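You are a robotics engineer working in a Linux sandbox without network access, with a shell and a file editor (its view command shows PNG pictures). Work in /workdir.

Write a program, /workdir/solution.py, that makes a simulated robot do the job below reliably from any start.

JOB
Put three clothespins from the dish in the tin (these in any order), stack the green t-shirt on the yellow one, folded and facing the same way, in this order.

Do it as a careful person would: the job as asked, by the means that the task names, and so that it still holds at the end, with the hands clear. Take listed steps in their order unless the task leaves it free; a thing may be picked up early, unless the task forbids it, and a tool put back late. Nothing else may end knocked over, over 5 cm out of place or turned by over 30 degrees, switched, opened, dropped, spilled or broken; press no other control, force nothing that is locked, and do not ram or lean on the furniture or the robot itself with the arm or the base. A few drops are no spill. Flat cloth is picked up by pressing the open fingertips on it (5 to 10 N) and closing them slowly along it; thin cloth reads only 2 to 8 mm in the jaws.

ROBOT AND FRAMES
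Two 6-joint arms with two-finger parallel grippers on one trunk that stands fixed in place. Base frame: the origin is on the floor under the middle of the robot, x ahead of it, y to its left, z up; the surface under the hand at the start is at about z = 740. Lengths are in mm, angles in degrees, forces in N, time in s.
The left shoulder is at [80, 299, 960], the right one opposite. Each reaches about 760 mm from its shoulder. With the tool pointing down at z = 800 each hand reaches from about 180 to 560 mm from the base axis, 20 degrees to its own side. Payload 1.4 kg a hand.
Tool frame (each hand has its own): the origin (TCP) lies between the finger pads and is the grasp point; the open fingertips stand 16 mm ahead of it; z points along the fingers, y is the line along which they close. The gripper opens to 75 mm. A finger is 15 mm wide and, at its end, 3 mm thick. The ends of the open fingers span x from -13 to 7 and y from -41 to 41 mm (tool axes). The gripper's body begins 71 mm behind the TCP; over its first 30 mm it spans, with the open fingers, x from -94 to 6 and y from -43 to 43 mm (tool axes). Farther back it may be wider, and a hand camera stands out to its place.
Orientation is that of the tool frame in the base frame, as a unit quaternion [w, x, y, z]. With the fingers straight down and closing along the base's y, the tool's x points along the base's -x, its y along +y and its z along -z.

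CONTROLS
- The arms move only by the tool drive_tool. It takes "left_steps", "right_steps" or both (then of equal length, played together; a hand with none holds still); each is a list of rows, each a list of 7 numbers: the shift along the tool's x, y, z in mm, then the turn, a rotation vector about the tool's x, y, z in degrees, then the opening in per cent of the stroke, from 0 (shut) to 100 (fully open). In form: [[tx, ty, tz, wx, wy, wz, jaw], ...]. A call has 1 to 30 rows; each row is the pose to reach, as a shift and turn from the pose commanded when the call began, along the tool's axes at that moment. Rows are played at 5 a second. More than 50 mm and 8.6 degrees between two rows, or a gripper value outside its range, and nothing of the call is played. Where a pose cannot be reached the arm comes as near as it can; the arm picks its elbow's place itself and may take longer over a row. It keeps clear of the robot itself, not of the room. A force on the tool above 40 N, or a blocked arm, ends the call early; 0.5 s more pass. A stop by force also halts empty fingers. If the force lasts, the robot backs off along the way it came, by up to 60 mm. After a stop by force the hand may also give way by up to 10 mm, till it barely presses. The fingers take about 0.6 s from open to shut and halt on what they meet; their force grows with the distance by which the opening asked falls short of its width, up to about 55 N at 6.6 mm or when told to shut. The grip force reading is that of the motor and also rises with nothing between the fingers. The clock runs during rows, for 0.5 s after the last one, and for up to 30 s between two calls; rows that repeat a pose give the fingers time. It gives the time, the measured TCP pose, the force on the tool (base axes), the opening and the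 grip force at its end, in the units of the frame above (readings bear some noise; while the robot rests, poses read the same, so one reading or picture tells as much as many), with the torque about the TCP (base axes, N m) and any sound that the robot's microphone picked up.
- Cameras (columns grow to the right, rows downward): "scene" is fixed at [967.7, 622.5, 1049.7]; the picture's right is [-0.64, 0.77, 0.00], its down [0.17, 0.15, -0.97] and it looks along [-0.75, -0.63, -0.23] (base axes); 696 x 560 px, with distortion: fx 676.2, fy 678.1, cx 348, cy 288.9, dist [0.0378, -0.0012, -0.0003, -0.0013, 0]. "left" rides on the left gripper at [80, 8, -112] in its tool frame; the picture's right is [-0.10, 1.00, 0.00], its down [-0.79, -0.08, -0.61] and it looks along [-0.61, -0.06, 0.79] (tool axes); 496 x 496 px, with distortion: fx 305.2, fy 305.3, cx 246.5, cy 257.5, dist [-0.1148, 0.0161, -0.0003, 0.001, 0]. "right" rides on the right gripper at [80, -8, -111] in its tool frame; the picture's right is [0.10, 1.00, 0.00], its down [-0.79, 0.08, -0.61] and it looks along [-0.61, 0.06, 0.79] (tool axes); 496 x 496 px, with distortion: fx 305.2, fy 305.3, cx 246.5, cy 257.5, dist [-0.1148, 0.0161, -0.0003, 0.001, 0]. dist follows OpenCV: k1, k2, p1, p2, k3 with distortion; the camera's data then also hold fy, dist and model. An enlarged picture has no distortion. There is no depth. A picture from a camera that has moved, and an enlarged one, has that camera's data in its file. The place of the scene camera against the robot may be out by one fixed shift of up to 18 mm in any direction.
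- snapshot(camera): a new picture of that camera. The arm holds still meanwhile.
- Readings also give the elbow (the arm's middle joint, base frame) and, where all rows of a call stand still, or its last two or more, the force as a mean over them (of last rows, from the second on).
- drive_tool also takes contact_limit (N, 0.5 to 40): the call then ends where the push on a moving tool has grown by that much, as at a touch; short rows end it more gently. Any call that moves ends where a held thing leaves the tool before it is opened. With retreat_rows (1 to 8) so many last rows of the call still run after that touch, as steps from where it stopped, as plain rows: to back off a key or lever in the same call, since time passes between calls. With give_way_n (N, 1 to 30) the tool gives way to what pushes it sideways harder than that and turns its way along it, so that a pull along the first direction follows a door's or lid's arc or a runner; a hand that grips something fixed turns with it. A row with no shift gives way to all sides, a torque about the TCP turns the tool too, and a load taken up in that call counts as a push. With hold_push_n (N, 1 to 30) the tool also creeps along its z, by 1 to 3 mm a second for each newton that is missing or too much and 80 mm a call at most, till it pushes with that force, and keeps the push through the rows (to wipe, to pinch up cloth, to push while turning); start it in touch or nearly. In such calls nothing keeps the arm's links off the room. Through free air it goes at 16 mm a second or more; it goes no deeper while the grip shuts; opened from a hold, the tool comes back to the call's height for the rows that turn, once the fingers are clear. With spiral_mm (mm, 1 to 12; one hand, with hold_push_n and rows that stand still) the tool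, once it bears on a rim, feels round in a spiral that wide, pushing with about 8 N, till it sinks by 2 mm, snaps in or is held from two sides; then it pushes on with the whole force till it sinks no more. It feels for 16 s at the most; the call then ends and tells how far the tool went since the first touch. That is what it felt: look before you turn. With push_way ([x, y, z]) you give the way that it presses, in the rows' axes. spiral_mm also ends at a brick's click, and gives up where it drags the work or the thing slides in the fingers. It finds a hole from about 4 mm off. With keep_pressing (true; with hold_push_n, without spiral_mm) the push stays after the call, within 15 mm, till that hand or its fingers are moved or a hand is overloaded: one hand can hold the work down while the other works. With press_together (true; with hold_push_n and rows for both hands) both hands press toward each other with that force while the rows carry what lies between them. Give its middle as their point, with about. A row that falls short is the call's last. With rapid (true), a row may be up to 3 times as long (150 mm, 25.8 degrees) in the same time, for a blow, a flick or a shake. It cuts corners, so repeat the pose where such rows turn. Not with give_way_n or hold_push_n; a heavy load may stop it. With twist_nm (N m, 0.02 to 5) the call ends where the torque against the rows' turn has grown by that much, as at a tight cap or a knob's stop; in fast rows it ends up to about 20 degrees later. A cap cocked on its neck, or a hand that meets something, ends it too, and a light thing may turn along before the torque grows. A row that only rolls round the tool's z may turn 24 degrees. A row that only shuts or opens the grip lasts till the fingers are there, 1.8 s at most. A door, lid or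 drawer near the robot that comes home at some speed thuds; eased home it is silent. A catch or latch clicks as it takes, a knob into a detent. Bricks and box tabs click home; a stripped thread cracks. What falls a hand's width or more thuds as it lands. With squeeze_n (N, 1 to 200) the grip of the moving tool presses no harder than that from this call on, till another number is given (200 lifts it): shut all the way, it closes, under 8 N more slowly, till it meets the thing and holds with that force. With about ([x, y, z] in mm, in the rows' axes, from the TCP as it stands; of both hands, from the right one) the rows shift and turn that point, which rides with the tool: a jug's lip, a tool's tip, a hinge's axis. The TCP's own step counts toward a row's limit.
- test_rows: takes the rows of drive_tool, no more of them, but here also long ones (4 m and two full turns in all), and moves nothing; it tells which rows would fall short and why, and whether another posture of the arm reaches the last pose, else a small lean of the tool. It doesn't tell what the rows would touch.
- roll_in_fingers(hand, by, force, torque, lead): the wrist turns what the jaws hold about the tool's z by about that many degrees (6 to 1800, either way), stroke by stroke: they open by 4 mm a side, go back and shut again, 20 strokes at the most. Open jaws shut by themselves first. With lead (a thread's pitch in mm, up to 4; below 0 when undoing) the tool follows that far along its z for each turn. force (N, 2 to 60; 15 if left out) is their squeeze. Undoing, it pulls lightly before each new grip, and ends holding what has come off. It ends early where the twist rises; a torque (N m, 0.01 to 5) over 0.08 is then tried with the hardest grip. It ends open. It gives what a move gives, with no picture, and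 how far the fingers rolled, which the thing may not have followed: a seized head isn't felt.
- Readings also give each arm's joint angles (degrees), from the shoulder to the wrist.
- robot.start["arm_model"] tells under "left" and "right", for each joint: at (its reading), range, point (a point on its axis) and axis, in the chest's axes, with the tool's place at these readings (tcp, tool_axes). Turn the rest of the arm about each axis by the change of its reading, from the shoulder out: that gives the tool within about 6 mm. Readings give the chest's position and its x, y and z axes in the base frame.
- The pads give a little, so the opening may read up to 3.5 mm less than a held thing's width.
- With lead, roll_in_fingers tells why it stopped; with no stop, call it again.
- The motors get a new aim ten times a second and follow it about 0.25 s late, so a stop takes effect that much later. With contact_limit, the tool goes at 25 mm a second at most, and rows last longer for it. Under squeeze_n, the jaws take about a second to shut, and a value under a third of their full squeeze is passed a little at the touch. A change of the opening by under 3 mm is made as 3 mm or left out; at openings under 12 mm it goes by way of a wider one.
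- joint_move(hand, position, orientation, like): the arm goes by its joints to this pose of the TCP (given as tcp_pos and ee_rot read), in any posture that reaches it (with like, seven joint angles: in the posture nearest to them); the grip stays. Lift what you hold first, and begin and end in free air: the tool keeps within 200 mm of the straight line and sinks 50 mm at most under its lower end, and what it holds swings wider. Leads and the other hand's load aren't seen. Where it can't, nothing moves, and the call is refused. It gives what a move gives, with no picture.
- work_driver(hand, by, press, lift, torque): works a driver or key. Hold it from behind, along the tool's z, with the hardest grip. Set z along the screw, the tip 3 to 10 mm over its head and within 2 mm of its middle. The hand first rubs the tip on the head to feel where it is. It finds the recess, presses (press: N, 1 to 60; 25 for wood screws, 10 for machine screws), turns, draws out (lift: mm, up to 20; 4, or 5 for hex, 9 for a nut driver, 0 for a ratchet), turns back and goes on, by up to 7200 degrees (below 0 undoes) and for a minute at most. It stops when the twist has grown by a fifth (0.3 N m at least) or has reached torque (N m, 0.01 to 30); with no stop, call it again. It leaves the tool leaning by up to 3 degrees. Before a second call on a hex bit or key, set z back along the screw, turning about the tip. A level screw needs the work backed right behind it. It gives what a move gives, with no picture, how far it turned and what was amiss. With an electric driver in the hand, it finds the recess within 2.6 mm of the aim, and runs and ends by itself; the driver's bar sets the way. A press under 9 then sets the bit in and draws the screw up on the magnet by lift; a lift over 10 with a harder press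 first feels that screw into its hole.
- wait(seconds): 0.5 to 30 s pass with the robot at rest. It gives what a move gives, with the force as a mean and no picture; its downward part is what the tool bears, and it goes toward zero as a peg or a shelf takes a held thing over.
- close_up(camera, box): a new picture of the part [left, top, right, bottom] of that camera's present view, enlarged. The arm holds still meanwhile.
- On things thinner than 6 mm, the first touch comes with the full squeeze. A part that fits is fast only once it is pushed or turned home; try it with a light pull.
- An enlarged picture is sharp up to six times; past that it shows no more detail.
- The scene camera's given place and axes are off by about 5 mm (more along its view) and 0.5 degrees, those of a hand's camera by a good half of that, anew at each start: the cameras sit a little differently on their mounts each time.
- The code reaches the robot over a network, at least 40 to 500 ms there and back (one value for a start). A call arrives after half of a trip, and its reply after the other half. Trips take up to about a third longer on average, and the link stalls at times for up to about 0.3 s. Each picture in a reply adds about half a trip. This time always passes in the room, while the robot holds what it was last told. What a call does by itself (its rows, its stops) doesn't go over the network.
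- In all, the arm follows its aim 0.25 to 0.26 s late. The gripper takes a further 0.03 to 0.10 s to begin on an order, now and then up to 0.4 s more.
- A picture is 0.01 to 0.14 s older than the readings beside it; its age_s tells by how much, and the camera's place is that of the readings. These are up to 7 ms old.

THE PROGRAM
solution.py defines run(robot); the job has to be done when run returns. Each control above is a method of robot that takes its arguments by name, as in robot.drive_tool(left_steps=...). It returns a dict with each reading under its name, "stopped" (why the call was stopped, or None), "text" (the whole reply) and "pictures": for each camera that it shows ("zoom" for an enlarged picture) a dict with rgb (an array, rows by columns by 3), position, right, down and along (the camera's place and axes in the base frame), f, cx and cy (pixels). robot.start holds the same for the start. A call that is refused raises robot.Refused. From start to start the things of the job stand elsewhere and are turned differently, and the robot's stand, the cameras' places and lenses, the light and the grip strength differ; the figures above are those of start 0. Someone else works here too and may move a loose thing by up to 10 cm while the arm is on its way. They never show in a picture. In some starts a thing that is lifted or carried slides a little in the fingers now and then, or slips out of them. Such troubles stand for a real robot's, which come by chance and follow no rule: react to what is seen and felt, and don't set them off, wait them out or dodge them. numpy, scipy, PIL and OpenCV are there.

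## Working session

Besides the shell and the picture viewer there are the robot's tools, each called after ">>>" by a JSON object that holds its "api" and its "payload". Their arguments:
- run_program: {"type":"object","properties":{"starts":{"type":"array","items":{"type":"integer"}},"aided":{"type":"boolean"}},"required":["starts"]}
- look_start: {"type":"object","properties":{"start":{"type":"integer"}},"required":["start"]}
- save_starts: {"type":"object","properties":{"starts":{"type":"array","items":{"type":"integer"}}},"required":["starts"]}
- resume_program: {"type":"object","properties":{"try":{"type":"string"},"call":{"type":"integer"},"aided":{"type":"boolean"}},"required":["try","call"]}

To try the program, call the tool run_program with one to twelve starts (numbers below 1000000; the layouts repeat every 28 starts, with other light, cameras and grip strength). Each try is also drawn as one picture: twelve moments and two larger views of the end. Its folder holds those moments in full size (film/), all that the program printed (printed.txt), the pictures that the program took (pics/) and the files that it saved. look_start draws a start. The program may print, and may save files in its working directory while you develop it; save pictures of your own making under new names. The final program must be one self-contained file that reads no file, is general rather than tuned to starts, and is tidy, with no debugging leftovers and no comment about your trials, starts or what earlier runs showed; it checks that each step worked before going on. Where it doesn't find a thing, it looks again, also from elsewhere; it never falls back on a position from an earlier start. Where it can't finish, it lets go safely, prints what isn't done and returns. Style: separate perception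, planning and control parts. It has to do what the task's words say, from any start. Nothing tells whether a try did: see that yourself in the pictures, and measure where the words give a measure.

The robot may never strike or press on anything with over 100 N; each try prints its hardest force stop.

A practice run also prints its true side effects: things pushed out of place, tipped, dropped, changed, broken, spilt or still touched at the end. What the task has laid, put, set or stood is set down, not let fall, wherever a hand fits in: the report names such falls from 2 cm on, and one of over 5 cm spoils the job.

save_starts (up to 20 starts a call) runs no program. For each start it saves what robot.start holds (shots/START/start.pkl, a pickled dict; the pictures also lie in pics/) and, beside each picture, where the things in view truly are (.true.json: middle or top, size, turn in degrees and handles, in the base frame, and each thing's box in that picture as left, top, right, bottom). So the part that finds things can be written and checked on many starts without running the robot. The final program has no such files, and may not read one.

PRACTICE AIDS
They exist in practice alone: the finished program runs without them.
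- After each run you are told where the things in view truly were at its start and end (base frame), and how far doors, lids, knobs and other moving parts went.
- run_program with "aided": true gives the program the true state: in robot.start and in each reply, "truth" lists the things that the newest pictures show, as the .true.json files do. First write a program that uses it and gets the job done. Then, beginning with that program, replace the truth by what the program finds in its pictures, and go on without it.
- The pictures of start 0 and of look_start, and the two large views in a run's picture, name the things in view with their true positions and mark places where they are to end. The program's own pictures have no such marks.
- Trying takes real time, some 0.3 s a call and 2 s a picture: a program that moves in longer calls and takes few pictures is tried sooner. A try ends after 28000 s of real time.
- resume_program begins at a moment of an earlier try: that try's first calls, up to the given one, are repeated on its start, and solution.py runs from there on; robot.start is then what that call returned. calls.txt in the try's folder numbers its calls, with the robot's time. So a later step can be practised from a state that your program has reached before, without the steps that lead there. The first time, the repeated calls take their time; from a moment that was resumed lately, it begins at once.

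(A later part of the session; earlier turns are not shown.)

```bash
cd /workdir && ls && wc -l src/* exp/dev.py tools/* && cat src/00_head.py src/10_geom.py src/20_view.py
```

```text
exp
pics
runs
shots
solution.py
src
start0
tools
v
    29 src/00_head.py
   145 src/10_geom.py
   339 src/20_view.py
   179 src/30_ground.py
   117 src/35_things.py
   243 src/40_plan.py
    75 src/50_control.py
   294 src/55_skills.py
   322 src/60_job.py
   107 src/lib0.py
   133 exp/dev.py
    11 tools/armpts.py
    68 tools/ba.py
    42 tools/ba2.py
    16 tools/cal1.py
    28 tools/cal2.py
    22 tools/camerr.py
    21 tools/col.py
    83 tools/dry.py
     6 tools/ed.py
     3 tools/ev.sh
    20 tools/fake.py
    14 tools/folds.py
    19 tools/kin.py
    14 tools/lay.py
    34 tools/load.py
    18 tools/looks.py
     2 tools/mk.sh
    16 tools/mont.py
    18 tools/pol.py
    13 tools/pol2.py
    19 tools/scenes.py
    16 tools/seq.py
    10 tools/show.py
    10 tools/t1.py
    10 tools/t2.py
  2516 total
"""Puts three clothespins in the tin, then spreads, folds and stacks the green t-shirt.

Parts: geometry, perception, planning, control, and the job's steps.
Lengths are in mm and angles in degrees, in the robot's base frame.
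"""
from collections import namedtuple
from itertools import permutations, product

import cv2
import numpy as np
from scipy.ndimage import map_coordinates
from scipy.optimize import least_squares
from scipy.spatial.transform import Rotation

HANDS = ("left", "right")
OTHER = {"left": "right", "right": "left"}
SIDE = {"left": 1.0, "right": -1.0}
TABLE_Z = 740.0
TIP_AHEAD = 16.0        # fingertips ahead of the TCP
STROKE = 75.0           # widest opening of a gripper
UP = np.array([0.0, 0.0, 1.0])

Step = namedtuple("Step", "point axes opening")


class Failure(Exception):
    """A step that could not be done."""


# ----------------------------------------------------------------------------
# Geometry
# ----------------------------------------------------------------------------

JOINT_LIMITS = np.array([[-145, 170], [-85, 115], [5, 172], [-86, 86], [5, 175], [-115, 115]])
UPPER_ARM, FOREARM, FOREARM_BEND = 264.0, 252.2, 13.76
WRIST, HAND_LENGTH, HAND_OFFSET = 74.0, 166.3, 44.0
LONGEST_REACH = 506.0   # shoulder to wrist
CAMERA = np.array([80.0, 0.0, -112.0])
TRUNK_FRONT, TRUNK_TOP = 197.0, 886.0   # a hand camera keeps ahead of the one or above the other


def turn(axis, angle):
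    c, s = np.cos(np.radians(angle)), np.sin(np.radians(angle))
    if axis == "y":
        return np.array([[c, 0, s], [0, 1, 0], [-s, 0, c]])
    return np.array([[c, -s, 0], [s, c, 0], [0, 0, 1]])


def twist(vector):
    return cv2.Rodrigues(np.radians(np.asarray(vector, float)))[0]


def twist_between(axes, other):
    """The rotation vector, in the first axes, that turns them into the other."""
    return Rotation.from_matrix(axes.T @ other).as_rotvec(degrees=True)


def unit(v):
    v = np.asarray(v, float)
    return v / max(np.linalg.norm(v), 1e-9)


def heading(angle):
    return np.array([np.cos(np.radians(angle)), np.sin(np.radians(angle))])


def angle_of(v):
    return float(np.degrees(np.arctan2(v[1], v[0])))


def normal_of(v):
    """The vector turned a quarter turn to the left."""
    return np.array([-v[1], v[0]])


def wrap(angle, period=360.0):
    return (angle + period / 2) % period - period / 2


def at_height(xy, z):
    return np.array([xy[0], xy[1], z], float)


class Box(namedtuple("Box", "middle yaw size top")):
    """A thing that stands on the table; its first side lies along yaw."""

    def axes(self):
        return np.array([heading(self.yaw), heading(self.yaw + 90)])

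    def place(self, along, across):
        return self.middle + np.array([along, across]) @ self.axes()

    def local(self, points):
        return (np.asarray(points)[..., :2] - self.middle) @ self.axes().T

    def corners(self):
        return self.middle + np.array([[1, 1], [-1, 1], [-1, -1], [1, -1]]) * self.size / 2 @ self.axes()

    def distance(self, points):
        return np.linalg.norm(np.maximum(np.abs(self.local(points)) - np.array(self.size) / 2, 0), axis=-1)


def arm_base(hand):
    return np.array([60.0, 300.0 * SIDE[hand]])


def bearing(hand, point):
    return angle_of(np.asarray(point)[:2] - arm_base(hand))


def tool_axes(toward, lean=0.0, yaw=None):
    """Fingers down, leaning toward one direction; the camera looks toward yaw."""
    roll = 0.0 if yaw is None else toward - yaw
    return turn("z", toward) @ turn("y", -lean) @ np.diag([-1.0, 1.0, -1.0]) @ turn("z", roll)


def joint_angles(hand, point, axes):
    """The six joint angles of a tool pose, or None beyond the arm's reach."""
    wrist = point - HAND_LENGTH * axes[:, 2] - HAND_OFFSET * axes[:, 0]
    offset = wrist[:2] - arm_base(hand)
    swing = angle_of(offset)
    local = turn("z", -swing) @ axes
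    yaw = np.degrees(np.arcsin(np.clip(local[1, 2], -1, 1)))
    pitch = np.degrees(np.arctan2(-local[2, 2], local[0, 2]))
    out, up = np.array([np.linalg.norm(offset) - 20, wrist[2] - 960]) - WRIST * heading(-pitch)
    span = np.hypot(out, up)
    if not 60 < span < LONGEST_REACH:
        return None
    bend = np.arccos((span ** 2 - UPPER_ARM ** 2 - FOREARM ** 2) / (2 * UPPER_ARM * FOREARM))
    shoulder = np.degrees(np.arctan2(out, up) - np.arctan2(
        FOREARM * np.sin(bend), UPPER_ARM + FOREARM * np.cos(bend)))
    elbow = np.degrees(bend) + FOREARM_BEND
    rest = (turn("y", pitch) @ turn("z", yaw)).T @ local
    roll = np.degrees(np.arctan2(rest[2, 1], rest[1, 1]))
    side = SIDE[hand]
    return np.array([-side * swing, shoulder, elbow, pitch - shoulder - elbow + 90,
                     90 + side * yaw, -side * roll])


def reachable(hand, point, axes, margin=0.0):
    camera = point + axes @ CAMERA
    if camera[0] < TRUNK_FRONT + margin and camera[2] < TRUNK_TOP + margin:
        return False
    q = joint_angles(hand, point, axes)
    return q is not None and bool(np.all((q > JOINT_LIMITS[:, 0] + margin)
                                         & (q < JOINT_LIMITS[:, 1] - margin)))


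def within_reach(hand, point, axes):
    """The tool axes, leaned and rolled just enough for the arm to reach the point."""
    toward = turn("z", bearing(hand, point))
    for lean in sorted(range(-60, 126, 2), key=lambda lean: max(lean, -4 * lean)):
        leaned = toward @ turn("y", -lean) @ toward.T @ axes
        q = joint_angles(hand, point, leaned)
        if q is not None:
            excess = q[-1] - np.clip(q[-1], *(JOINT_LIMITS[-1] + [1, -1]))
            leaned = leaned @ turn("z", SIDE[hand] * excess)
            if reachable(hand, point, leaned):
                return leaned
    raise Failure(f"the {hand} arm does not reach {np.round(point)}")


def tilt_and_roll(hand, start, goal):
    """The tilt about x and y, then the roll, from one step to another, the way round that the wrist can go."""
    local = start.axes.T @ goal.axes
    tilt = unit(np.cross(UP, local[:, 2])) * np.degrees(np.arccos(np.clip(local[2, 2], -1, 1)))
    roll = angle_of((twist(tilt).T @ local)[:, 0])
    joints = [joint_angles(hand, step.point, step.axes) for step in (start, goal)]
    if all(q is not None for q in joints):
        by_wrist = SIDE[hand] * (joints[0][-1] - joints[1][-1])
        roll = by_wrist + wrap(roll - by_wrist)
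    return tilt + roll * UP


# ----------------------------------------------------------------------------
# Perception: pictures, colours and the cameras' true aim
# ----------------------------------------------------------------------------

def gripper_parts(opening):
    """Corner points of the two fingers and of the gripper's body, in the tool's axes."""
    parts = [np.array([[x, y, z] for x in (-94, 6) for y in (-52, 52) for z in (-66, -110)], float)]
    for side in (-1, 1):
        inner = side * opening / 2
        parts.append(np.array([[x, inner + side * y, z] for z, xs, thickness in
                               ((TIP_AHEAD, (-13, 7), 3), (-71, (-60, 8), 21))
                               for x in xs for y in (0, thickness)]))
    return parts


class View:
    """One picture of a hand camera, with the tool pose at which it was taken."""

    def __init__(self, hand, picture, point, axes, joints, opening):
        self.hand, self.rgb = hand, picture["rgb"]
        self.point, self.axes, self.joints = point, axes, joints
        self.read_position = np.array(picture["position"], float)
        self.read_frame = np.column_stack([picture["right"], picture["down"], picture["along"]])
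        self.position, self.frame = self.read_position, self.read_frame
        self.focal = np.array([picture["f"], picture.get("fy", picture["f"])])
        self.centre = np.array([picture["cx"], picture["cy"]])
        self.distortion = np.array(picture.get("dist", np.zeros(5)), float)
        self.clear = self._clear_of_gripper(opening)
        self.table_colour = self._colours = None

    def _clear_of_gripper(self, opening):
        clear = np.ones(self.rgb.shape[:2], np.uint8)
        for part in gripper_parts(opening):
            corners = self.pixels(part @ self.axes.T + self.point).round().astype(np.int32)
            cv2.fillConvexPoly(clear, cv2.convexHull(corners), 0)
        clear = cv2.erode(clear, disc(8))
        clear[:2] = clear[-2:] = 0
        clear[:, :2] = clear[:, -2:] = 0
        return clear > 0

    def aim(self, error, slack=None):
        """Corrects the camera's pose for the wrist's pitch, yaw and roll error and its mount."""
        before_roll = self.axes @ turn("z", SIDE[self.hand] * self.joints[-1])
        shift = twist(before_roll @ (error[:3] if slack is None else error[:3] + slack))
        self.frame = shift @ self.read_frame
        self.position = self.point + shift @ (self.read_position - self.point + self.axes @ error[3:6])
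        return self

    def rays(self, pixels):
        matrix = np.array([[self.focal[0], 0, self.centre[0]], [0, self.focal[1], self.centre[1]], [0, 0, 1]])
        flat = cv2.undistortPoints(np.float64(pixels).reshape(-1, 1, 2), matrix, self.distortion)
        return np.column_stack([flat.reshape(-1, 2), np.ones(len(flat))])

    def hit(self, rays, z):
        """Where rays (camera axes) meet a level plane."""
        way = rays @ self.frame.T
        return self.position[:2] + way[:, :2] * ((z - self.position[2]) / np.minimum(way[:, 2], -0.02))[:, None]

    def pixels(self, points):
        local = (points - self.position) @ self.frame
        flat = local[..., :2] / np.maximum(local[..., 2:], 1.0)
        radius = np.minimum((flat ** 2).sum(-1, keepdims=True), 3.0)
        return flat * (1 + self.distortion[0] * radius + self.distortion[1] * radius ** 2) * self.focal + self.centre

    def find_table_colour(self):
        smooth = self.rgb.astype(np.float32) + 4
        red, blue = np.log(smooth[..., 0] / smooth[..., 1]), np.log(smooth[..., 2] / smooth[..., 1])
        wood = self.clear & (red > -0.02) & (red < 0.36) & (blue < -0.12) & (blue > -0.58)
        if wood.sum() < 500:
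            return np.array([190.0, 168.0, 125.0])
        wood &= smooth[..., 1] > 0.8 * np.percentile(smooth[wood, 1], 85)
        return np.median(smooth[wood], axis=0)

    def colours(self):
        """Redness, blueness and brightness of each pixel, measured against the table top."""
        if self._colours is None:
            if self.table_colour is None:
                self.table_colour = self.find_table_colour()
            shade = (cv2.GaussianBlur(self.rgb.astype(np.float32), (0, 0), 0.8) + 4) / self.table_colour
            self._colours = np.log(shade[..., 0] / shade[..., 1]), np.log(shade[..., 2] / shade[..., 1]), shade[..., 1]
        return self._colours

    def mask(self, colour):
        red, blue, light = self.colours()
        found = {
            "green": lambda: (red < -0.24) & (blue < 0.12),
            "red": lambda: red > 0.5,
            "blue": lambda: (red < -0.2) & (blue > 0.22) & (light > 0.33),
            "yellow": lambda: (blue < -0.3) & (red > -0.1) & (red < 0.12 - 0.12 * blue) & (light > 0.4),
            "grey": lambda: (red > -0.19) & (red < 0.03) & (blue > 0.085) & (light > 0.4),
            "wood": lambda: (np.abs(red) < 0.12) & (blue > -0.25) & (blue < 0.13) & (light > 0.45),
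        }[colour]()
        return found & self.clear


def sample(view, image, points):
    """The values that a picture or mask has where the view shows some points; 0 outside of it."""
    pixels = np.round(view.pixels(points)).astype(int)
    inside = np.all((pixels >= 0) & (pixels < image.shape[::-1]), axis=-1)
    inside &= (points - view.position) @ view.frame[:, 2] > 30
    pixels = pixels * inside[..., None]
    return image[pixels[..., 1], pixels[..., 0]] * inside


def blobs(mask, least_area=20):
    """The connected parts of a mask, largest first."""
    count, labels, stats, _ = cv2.connectedComponentsWithStats(mask.astype(np.uint8))
    order = sorted(range(1, count), key=lambda k: -stats[k, cv2.CC_STAT_AREA])
    return [labels == k for k in order if stats[k, cv2.CC_STAT_AREA] >= least_area]


def disc(radius):
    size = 2 * int(round(radius)) + 1
    return cv2.getStructuringElement(cv2.MORPH_ELLIPSE, (size, size))


def grown(mask, radius):
    return cv2.dilate(mask.astype(np.uint8), disc(radius)) > 0


def shrunk(mask, radius):
    return cv2.erode(mask.astype(np.uint8), disc(radius)) > 0


def outline_of(mask):
    contours, _ = cv2.findContours(mask.astype(np.uint8), cv2.RETR_EXTERNAL, cv2.CHAIN_APPROX_NONE)
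    return max(contours, key=cv2.contourArea)[:, 0]


def filled(mask):
    result = np.zeros(mask.shape, np.uint8)
    contours, _ = cv2.findContours(mask.astype(np.uint8), cv2.RETR_EXTERNAL, cv2.CHAIN_APPROX_NONE)
    cv2.drawContours(result, contours, -1, 1, -1)
    return result > 0


def shirt_masks(view):
    """The green shirt with its print, and the print alone, in a picture."""
    green = view.mask("green")
    cloth = sum(blobs(grown(shrunk(green, 1), 1), 60), np.zeros(green.shape, int)) > 0
    beside, emblem = grown(cloth, 3), np.zeros(green.shape, bool)
    for blob in blobs(view.mask("red"), 12):
        rim = grown(blob, 2) & ~blob & view.clear
        if beside[rim].mean() > 0.35:
            emblem |= blob
    return filled(shrunk(grown(cloth | emblem, 2), 2)), emblem


def shirt_rim(view):
    """The shirt in a picture, and the pixels of its outline that are not cut by the gripper or the picture's border."""
    cloth = shirt_masks(view)[0]
    return cloth, cloth & ~shrunk(cloth, 1) & ~grown(~view.clear, 4)


class Outline:
    """The shirt's outline in one view, as rays and as a map of the distance from it."""

    def __init__(self, view):
        cloth, rim = shirt_rim(view)
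        rows, columns = np.nonzero(rim)
        self.view, self.inner = view, shrunk(view.clear, 18)
        self.rays = view.rays(np.column_stack([columns, rows])[::13]) if len(rows) > 100 else np.zeros((0, 3))
        distance = cv2.distanceTransform(np.uint8(~rim), cv2.DIST_L2, 5).clip(0, 200)
        self.depth = cv2.GaussianBlur(np.where(cloth, distance, -distance), (0, 0), 1.5).astype(float)

    def points(self, z):
        return np.column_stack([self.view.hit(self.rays, z), np.full(len(self.rays), z)])

    def distances(self, points):
        return map_coordinates(self.depth, self.view.pixels(points).T[::-1], order=1, mode="nearest")


COMPASS = np.array([heading(a) for a in range(0, 360, 15)])
LANDMARKS = {"blue": (TABLE_Z + 2, TABLE_Z + 8), "yellow": (TABLE_Z + 28, TABLE_Z + 38)}
TABLE_DEPTH = 830.0
EDGE_BANDS = {"near": (120.0, 400.0), "far": (680.0, 1500.0)}


class Sighting:
    """The outline of the dish (blue) or of the pile's top shirt (yellow) in one view."""

    def __init__(self, view, colour, mask):
        self.view, self.colour = view, colour
        hidden = grown(~view.clear | view.mask("green"), 4)
        hull = cv2.convexHull(outline_of(mask))[:, 0]
        self.rays = view.rays(hull)
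        free = ~hidden[hull[:, 1], hull[:, 0]]
        valid = free[(view.hit(self.rays, LANDMARKS[colour][1]) @ COMPASS.T).argmax(0)]
        self.valid = valid[:12] & valid[12:]

    def extents(self):
        """How far the thing reaches in each compass direction."""
        return np.min([(self.view.hit(self.rays, z) @ COMPASS.T).max(0) for z in LANDMARKS[self.colour]], axis=0)

    def middles(self):
        extents = self.extents()
        return (extents[:12] - extents[12:]) / 2

    def widths(self):
        extents = self.extents()
        return extents[:12] + extents[12:]


def sight(view, colour):
    """The dish or the yellow shirt in a view, told by colour and size."""
    mask = view.mask(colour)
    if colour == "blue":
        mask = (mask | (view.mask("red") & grown(mask, 6))) & ~grown(shrunk(view.mask("yellow"), 2), 25)
        mask = shrunk(grown(mask, 2), 2)
    for blob in blobs(grown(shrunk(mask, 1), 1), 300)[:3]:
        flat = view.hit(view.rays(outline_of(blob)), LANDMARKS[colour][1])
        area, middle = cv2.contourArea(flat.astype(np.float32)), flat.mean(0)
        least, most = (7000, 30000) if colour == "blue" else (14000, 70000)
        if least < area < most and 250 < middle[0] < 800:
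            return Sighting(view, colour, blob)
    return None


def table_edges(view):
    """Rays to the table's near and far edge, as far as the view shows them."""
    wood = view.mask("wood")
    rim = np.zeros(wood.shape, np.uint8)
    for blob in blobs(grown(shrunk(wood, 2), 2), 1500):
        cv2.polylines(rim, [outline_of(blob)], True, 1)
    rim[grown(~view.clear, 3)] = 0
    rows, columns = np.nonzero(rim)
    if len(rows) < 50:
        return {}
    rays = view.rays(np.column_stack([columns, rows]))
    flat = view.hit(rays, TABLE_Z)
    rng, edges = np.random.default_rng(0), {}
    for name, (least, most) in EDGE_BANDS.items():
        band = np.flatnonzero((flat[:, 0] > least) & (flat[:, 0] < most))
        if len(band) < 80:
            continue
        first, second = rng.choice(band, (2, 300))
        run = flat[first] - flat[second]
        lengthwise = (np.abs(run[:, 1]) > 120) & (np.abs(run[:, 0]) < 0.3 * np.abs(run[:, 1]))
        if not lengthwise.any():
            continue
        planes = np.cross(rays[first], rays[second])[lengthwise]
        planes /= np.linalg.norm(planes, axis=1, keepdims=True)
        offsets = planes @ rays.T * view.focal[0]
        beyond = np.minimum((offsets > 4).mean(1), (offsets < -4).mean(1))
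        support = (np.abs(offsets[:, band]) < 1.0) & (beyond < 0.04)[:, None]
        best = band[support[support.sum(1).argmax()]]
        if len(best) >= 80:
            best = best[np.argsort(flat[best, 1])]
            edges[name] = np.array([rays[part].mean(0) for part in np.array_split(best, 6)])
    return edges


class Calibration:
    """What is wrong with the hand cameras' read poses, found from the table's edges, dish and pile."""

    ERROR_SPREAD = np.array([4.0, 4.0, 4.0, 2.5, 2.5, 2.5])
    SLACK = 0.3
    BY_POSTURE = np.array([0.9, 1.5, 0.9])

    def __init__(self, views):
        self.error = {hand: np.zeros(6) for hand in HANDS}
        self.table = None       # near edge, far edge and turn
        self.sightings = [s for view in views for s in (sight(view, "blue"), sight(view, "yellow")) if s is not None]
        self.table_colour = {hand: np.median([v.table_colour for v in views if v.hand == hand], axis=0) for hand in HANDS}
        self._drop_partly_hidden()
        edges = [table_edges(view) for view in views]

        def misfit(x, scale):
            self.error = {"left": x[:6] * self.ERROR_SPREAD, "right": x[6:12] * self.ERROR_SPREAD}
            near = 260 + 100 * x[12]
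            self.table = np.array([near, near + TABLE_DEPTH + 5 * x[13], 6 * x[14]])
            parts = []
            for k, view in enumerate(views):
                view.aim(self.error[view.hand], x[15 + 3 * k:18 + 3 * k] * self.SLACK)
                parts.append(self._edge_misfit(view, edges[k]))
            for colour in LANDMARKS:
                group = [s for s in self.sightings if s.colour == colour]
                if len(group) > 1:
                    middles, valid = np.array([s.middles() for s in group]), np.array([s.valid for s in group])
                    mean = (middles * valid).sum(0) / np.maximum(valid.sum(0), 1)
                    parts.append((middles - mean)[valid] / 2.0)
            return np.concatenate([soft(np.concatenate(parts), scale), x])

        x = np.zeros(15 + 3 * len(views))
        for scale in (20.0, 4.0, 1.5):
            x = least_squares(misfit, x, args=(scale,), max_nfev=8).x
        self.residual = float(np.median(np.abs(misfit(x, 1.5)[:-len(x)])))

    def _drop_partly_hidden(self):
        for colour in LANDMARKS:
            group = [s for s in self.sightings if s.colour == colour]
            if len(group) > 2:
                widths = np.ma.array([s.widths() for s in group], mask=[~s.valid for s in group])
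                usual = np.ma.median(widths, axis=0).filled(1.0)
                for s in group:
                    s.valid &= np.abs(s.widths() / usual - 1) < 0.15

    def _edge_misfit(self, view, edges):
        """How far, in half pixels, the seen edges lie from the table's."""
        parts = [np.zeros(0)]
        for name, rays in edges.items():
            anchor = np.array([self.table[0 if name == "near" else 1], 0.0, TABLE_Z])
            plane = unit(np.cross(anchor - view.position, np.append(heading(90 + self.table[2]), 0.0)))
            parts.append(rays @ view.frame.T @ plane * view.focal[0] * 2)
        return np.concatenate(parts)

    def apply(self, view):
        """Aims a new view and tells it the table's colour."""
        view.table_colour = self.table_colour[view.hand]
        return view.aim(self.error[view.hand])

    def refine(self, views, z=TABLE_Z):
        """Aims views of the table, each corrected by the table's edges and by the shirt's outline in the others."""
        edges = [table_edges(self.apply(view)) for view in views]
        pairs = list(permutations([Outline(view) for view in views], 2)) if len(views) > 1 else []

        def misfit(x, scale, shared):
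            for view, slack in zip(views, x.reshape(-1, 3)):
                view.aim(self.error[view.hand], slack * self.BY_POSTURE)
            parts = [self._edge_misfit(view, seen) / 2 for view, seen in zip(views, edges)]
            parts += [other.distances(one.points(z)[seen]) / 8 for (one, other), seen in zip(pairs, shared)]
            return np.concatenate([soft(np.concatenate(parts), scale), x])

        x = np.zeros(3 * len(views))
        for scale in (5.0, 1.0):
            shared = [sample(other.view, other.inner, one.points(z)) for one, other in pairs]
            x = least_squares(misfit, x, args=(scale, shared), max_nfev=8).x
            misfit(x, scale, shared)
        return views

    def near_edge(self, y):
        return self.table[0] - y * np.tan(np.radians(self.table[2]))


def soft(residuals, scale):
    """Residuals whose squares grow only slowly past scale, so that outliers count little."""
    return np.sign(residuals) * scale * np.sqrt(np.log1p((residuals / scale) ** 2))
```

```bash
cd /workdir && cat src/30_ground.py src/35_things.py
```

```text
# ----------------------------------------------------------------------------
# Perception: the shirt as seen from above
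# ----------------------------------------------------------------------------

CELL = 2.0
GRID_ORIGIN = np.array([120.0, -660.0])
GRID = np.moveaxis(np.mgrid[0:410, 0:660], 0, -1) * CELL + GRID_ORIGIN


def grid_points(cells):
    """Places on the table of cells given as (column, row)."""
    return np.asarray(cells)[..., ::-1] * CELL + GRID_ORIGIN


def grid_cells(points):
    return ((np.asarray(points) - GRID_ORIGIN) / CELL)[..., ::-1]


def grid_values(field, points):
    cells = np.round(grid_cells(points)).astype(int)
    return field[np.clip(cells[..., 1], 0, field.shape[0] - 1), np.clip(cells[..., 0], 0, field.shape[1] - 1)]


def from_above(view, image, z):
    """A picture or mask laid on the grid, as if all that it shows lay at one height."""
    points = np.dstack([GRID, np.full(GRID.shape[:2], z)])
    pixels = view.pixels(points).astype(np.float32)
    pixels[(points - view.position) @ view.frame[:, 2] < 30] = -9
    return cv2.remap(image.astype(np.float32), pixels[..., 0], pixels[..., 1], cv2.INTER_LINEAR)


def find_shirt(views, z):
    """The silhouette of the shirt on a level plane, or None; for each place the nearest cameras count the most."""
    cloth, emblem, seen = (np.zeros(GRID.shape[:2]) for _ in range(3))
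    for view in views:
        clear, green, red = np.moveaxis(from_above(view, np.dstack([view.clear, *shirt_masks(view)]), z), -1, 0)
        weight = (clear > 0.99) * np.exp(-np.linalg.norm(GRID - view.position[:2], axis=-1) / 70)
        cloth += weight * green
        emblem += weight * red
        seen += weight
    parts = blobs(grown(shrunk(cloth > 0.6 * seen, 2), 2), 1500)
    if not parts:
        return None
    mask = filled(shrunk(grown(parts[0], 2), 2))
    return Silhouette(mask, mask & (emblem > 0.5 * seen), seen == 0)


class Silhouette:
    """The shirt on the grid, with its red print and the cells that no view showed."""

    def __init__(self, mask, emblem, unseen):
        self.mask, self.emblem, self.unseen = mask, emblem, unseen
        self.area = mask.sum() * CELL ** 2
        self.middle = GRID[mask].mean(0)
        self.outline = grid_points(outline_of(mask))
        inner, outer = (cv2.distanceTransform(np.uint8(part), cv2.DIST_L2, 5) for part in (mask, ~mask))
        self.depth = cv2.GaussianBlur((inner - outer) * CELL, (0, 0), 1.5).astype(float)

    def tip(self, direction):
        """The outline's farthest point in a direction."""
        return self.outline[(self.outline @ direction).argmax()]

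    def inside(self, tip, distance):
        """The place that lies deepest in the cloth at some distance from a tip."""
        ring = tip + distance * np.array([heading(a) for a in range(0, 360, 5)])
        return ring[grid_values(self.depth, ring).argmax()]

    def edge(self, start, way):
        """Where a line from a place on the shirt leaves it."""
        line = start + way * np.arange(300)[:, None]
        on_cloth = line[grid_values(self.mask, line)]
        if not len(on_cloth):
            raise Failure("the t-shirt does not lie as it should")
        return on_cloth[-1]

    def print_area(self):
        return self.emblem.sum() * CELL ** 2

    def shift_in(self, view, spot, z):
        """How far the outline round a spot lies from where it was, by a view from close by."""
        rows, columns = np.nonzero(shirt_rim(view)[1])
        seen = view.hit(view.rays(np.column_stack([columns, rows])), z)[::3] if len(rows) else np.zeros((0, 2))
        seen = seen[np.linalg.norm(seen - spot, axis=1) < 75]
        if len(seen) < 20:
            return np.zeros(2)
        shifts = np.moveaxis(np.mgrid[-40:41:2, -40:41:2], 0, -1).reshape(-1, 2).astype(float)
        misfit = np.minimum(np.abs(grid_values(self.depth, seen - shifts[:, None])), 14).mean(1)
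        return shifts[(misfit + np.linalg.norm(shifts, axis=1) / 12).argmin()]

    def box(self, yaw):
        """The box round the shirt, with small peaks left out."""
        axes = np.array([heading(yaw), heading(yaw + 90)])
        least, most = np.percentile(self.outline @ axes.T, (2, 98), axis=0)
        return Box((least + most) / 2 @ axes, yaw, most - least, None)


SHIRT_LENGTH = 425.0
HALF_SHIRT = np.array([(16, 0), (0, 55), (38, 152), (65, 222), (165, 192), (165, 152), (SHIRT_LENGTH, 146)], float)


def shirt_outline(spacing):
    """Evenly spaced points round the flat shirt, along and across from its collar."""
    corners = np.concatenate([HALF_SHIRT, HALF_SHIRT[::-1] * [1, -1]])
    lengths = np.append(0, np.cumsum(np.linalg.norm(np.diff(corners, axis=0), axis=1)))
    return np.column_stack([np.interp(np.arange(0, lengths[-1], spacing), lengths, part) for part in corners.T])


class Flat(namedtuple("Flat", "collar yaw")):
    """The place of a shirt that lies flat; yaw points from its collar to its hem."""

    OUTLINE = shirt_outline(15.0)

    def axes(self):
        return np.array([heading(self.yaw), heading(self.yaw + 90)])

    def place(self, along, across):
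        return self.collar + np.array([along, across]) @ self.axes()

    def outline(self):
        return self.collar + self.OUTLINE @ self.axes()

    def corner(self, shirt, part, side):
        """The tip of a sleeve or a corner of the hem, on the left (1) or the right (-1) side."""
        place, way = {"sleeve": ((80, 215), (-0.4, 1.0)), "hem": ((SHIRT_LENGTH, 146), (1.0, 0.8))}[part]
        near = shirt.outline[np.linalg.norm(shirt.outline - self.place(place[0], side * place[1]), axis=1) < 110]
        if not len(near):
            raise Failure("the t-shirt does not lie as it should")
        return near[(near @ (np.multiply(way, (1, side)) @ self.axes())).argmax()]


def fit_flat(shirt, start=0.0, yaws=range(0, 360, 20)):
    """The flat shirt whose outline, from a start below the collar on, fits a silhouette best, and its mean misfit."""
    part = Flat.OUTLINE[:, 0] >= start

    def misfit(x):
        cells = grid_cells(Flat(x[:2], x[2]).outline()[part]).T[::-1]
        return map_coordinates(shirt.depth, cells, order=1, mode="nearest")

    fits = []
    for yaw in yaws:
        hem = shirt.tip(heading(yaw)) @ heading(yaw) - 10
        body = shirt.outline[shirt.outline @ heading(yaw) > hem - 120] @ heading(yaw + 90)
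        collar = heading(yaw) * (hem - SHIRT_LENGTH) + heading(yaw + 90) * (body.min() + body.max()) / 2
        x = least_squares(lambda x: soft(misfit(x), 8.0), [*collar, yaw], x_scale=[3, 3, 1], max_nfev=25).x
        fits.append((Flat(x[:2], wrap(x[2])), float(np.abs(misfit(x)).mean())))
    return min(fits, key=lambda fit: fit[1])


# ----------------------------------------------------------------------------
# Perception: the shirt as it hangs
# ----------------------------------------------------------------------------

def lowest_height(view, holder):
    """How far down the shirt hangs from a hand, by one view from the side; None if it is not in view."""
    across = np.append(normal_of(unit(holder[:2] - view.position[:2])), 0.0)
    drop, side = np.mgrid[0:640:3, -150:150:3]
    points = holder + side[..., None] * across - drop[..., None] * UP
    parts = blobs(sample(view, shirt_masks(view)[0], points), 60)
    return points[parts[0], 2].min() if parts else None


def lowest_corner(views, holder, height, depth=24.0):
    """The place some way above the lowest point of the hanging shirt, carved out by several views, or None."""
    offsets = np.moveaxis(np.mgrid[-140:140:4, -140:140:4, -64:100:4], 0, -1)
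    points = at_height(holder, height) + offsets
    solid, seen = np.ones(points.shape[:3], bool), np.zeros(points.shape[:3], int)
    for view in views:
        clear = sample(view, view.clear, points)
        solid &= sample(view, grown(shirt_masks(view)[0], 3), points) | ~clear
        seen += clear
    cloud = points[solid & (seen == len(views))]
    if len(cloud) < 60:
        return None
    cloud = cloud[np.argsort(cloud[:, 2], kind="stable")]
    tip = cloud[5:25][np.linalg.norm(cloud[5:25, None] - cloud[:40], axis=-1).sum(1).argmin()]
    near = cloud[(np.linalg.norm(cloud[:, :2] - tip[:2], axis=1) < 28) & (cloud[:, 2] < tip[2] + depth)]
    return at_height(near.mean(0), tip[2] + depth - 6)


# ----------------------------------------------------------------------------
# Perception: tin, dish, pins, pile and basket
# ----------------------------------------------------------------------------

TIN = Box(None, None, (127.0, 107.0), TABLE_Z + 45)
DISH = Box(None, None, (168.0, 108.0), TABLE_Z + 8)
PIN = Box(None, None, (78.0, 18.0), TABLE_Z + 20)
PILE = Box(None, None, (203.0, 178.0), TABLE_Z + 42)    # from the fold to the shoulders
BASKET = Box(None, None, (324.0, 254.0), TABLE_Z + 100)
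WORKTOP = ((220, -620), (680, 620))


def edge_field(view, z, image, where):
    """Strength and doubled direction of an image's edges, as complex numbers on the grid."""
    layers = cv2.GaussianBlur(from_above(view, np.dstack([where, image]), z), (0, 0), 0.6)
    slope = np.gradient(layers[..., 1:], axis=0) + 1j * np.gradient(layers[..., 1:], axis=1)
    strength = np.sqrt((np.abs(slope) ** 2).sum(-1)) + 1e-6
    return (slope ** 2).sum(-1) / strength / (strength + 0.08) * shrunk(layers[..., 0] > 0.99, 1)


def fit_outline(field, shape, region):
    """The box whose sides run along the most edges, and the mean strength of these."""
    length, width = shape.size
    along, across = (np.linspace(-0.4 * size, 0.4 * size, int(size / 2)) for size in shape.size)
    sides = np.array([(s * length / 2, t, 1) for s in (-1, 1) for t in across]
                     + [(t, s * width / 2, -1) for s in (-1, 1) for t in along])
    reach = int(np.hypot(length, width) / 2 / CELL) + 1
    allowed = np.all((GRID >= region[0]) & (GRID <= region[1]), axis=-1)
    window = tuple(slice(max(cells.min() - reach, 0), cells.max() + reach) for cells in np.nonzero(allowed))
    field = cv2.GaussianBlur(np.dstack([field.real, field.imag])[window].astype(np.float32), (0, 0), 1.0)

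    def best_place(yaw):
        kernel = np.zeros((2 * reach + 1,) * 2, np.float32)
        cells = np.round(sides[:, :2] @ [heading(yaw), heading(yaw + 90)] / CELL).astype(int) + reach
        np.add.at(kernel, tuple(cells.T), sides[:, 2] / len(sides))
        facing = cv2.transform(field, heading(2 * yaw)[None])
        scores = cv2.filter2D(facing, -1, kernel, borderType=cv2.BORDER_CONSTANT) * allowed[window]
        return float(scores.max()), yaw, int(scores.argmax())

    _, yaw, _ = max(best_place(yaw) for yaw in range(0, 180, 4))
    fit, yaw, cell = max(best_place(yaw + more) for more in np.arange(-3, 3.1, 0.75))
    return shape._replace(middle=GRID[window].reshape(-1, 2)[cell], yaw=wrap(yaw, 180)), fit


def find_container(views, shape, region, least_fit):
    """An open, plain-coloured container, by the edges that the views show at the height of its rim."""
    field = 0
    for view in views:
        coloured = sum(view.mask(colour) for colour in ("green", "red", "yellow", "blue"))
        plain = view.clear & ~grown(shrunk(coloured, 1), 3)
        field = field + edge_field(view, shape.top - 1, np.log(view.rgb + 8.0), plain)
    box, fit = fit_outline(field, shape, region)
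    return box if fit > least_fit else None


def find_slab(views, colour, shape, region, least_fit):
    """A flat, oblong thing, by the outline of its colour."""
    z = TABLE_Z + 0.78 * (shape.top - TABLE_Z)
    field = sum(edge_field(view, z, cv2.blur(np.float32(view.mask(colour)), (3, 3)), view.clear) for view in views)
    box, fit = fit_outline(field, shape, region)
    return box if fit > least_fit else None


def around(point, distance):
    return np.asarray(point)[:2] - distance, np.asarray(point)[:2] + distance


def find_pins(view):
    """The clothespins that a view shows whole and apart from one another."""
    pins, hidden, cloth = [], grown(~view.clear, 2), grown(view.mask("green"), 3)
    for blob in blobs(shrunk(grown(view.mask("red"), 1), 1), 40):
        flat = view.hit(view.rays(outline_of(blob)), PIN.top - 7).astype(np.float32)
        middle, size, _ = cv2.minAreaRect(flat)
        if (66 < max(size) < 100 and 12 < min(size) < 46 and 200 < middle[0] < 760
                and not (blob & hidden).any() and cloth[grown(blob, 2) & ~blob].mean() < 0.4):
            moments = cv2.moments(flat)
            yaw = angle_of([moments["mu20"] - moments["mu02"], 2 * moments["mu11"]]) / 2
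            pins.append(PIN._replace(middle=np.array(middle), yaw=yaw))
    return pins


def pins_inside(view, tin):
    """How many pins' worth of red a view from above shows in the tin; a pin covers about 0.6 of its box."""
    red = from_above(view, view.mask("red"), PIN.top - 4)
    return float(red[tin.distance(GRID) == 0].sum()) * CELL ** 2 / (0.6 * np.prod(PIN.size))


class Scene:
    """Where the things stand on the table."""

    def __init__(self, views):
        self.calibration = Calibration(views)
        self.tin = find_container(views, TIN, WORKTOP, 1.0)
        self.dish = find_slab(views, "blue", DISH, WORKTOP, 0.4)
        self.pile = find_slab(views, "yellow", PILE, WORKTOP, 0.3)
        behind = ((560 if self.pile is None else self.pile.middle[0] + 266, -640), (920, 640))
        self.basket = find_container(views, BASKET, behind, 0.3)

    def missing(self):
        return [name for name in ("tin", "dish", "pile") if getattr(self, name) is None]

    def obstacles(self, z=TABLE_Z):
        """What fingers at some height keep off: the things, with room round tin and pile, and the drop at the table's edge."""
        pile = self.pile._replace(middle=self.pile.place(10, 0), size=np.add(self.pile.size, (26, 14)))
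        tin = self.tin._replace(size=np.add(self.tin.size, 8), top=self.tin.top + 6)
        near, _, yaw = self.calibration.table
        drop = Box([near, 0] - heading(yaw) * 204, yaw, (400, 1600), TABLE_Z)
        return [box for box in (tin, self.dish, pile, self.basket, drop) if box is not None and box.top >= z]

    def lane(self):
        """The right and the left bound of the free table between pile and tin."""
        return self.pile.corners()[:, 1].max() + 10, self.tin.corners()[:, 1].min() - 5

    def lane_middle(self):
        return float(np.mean(self.lane()))
```

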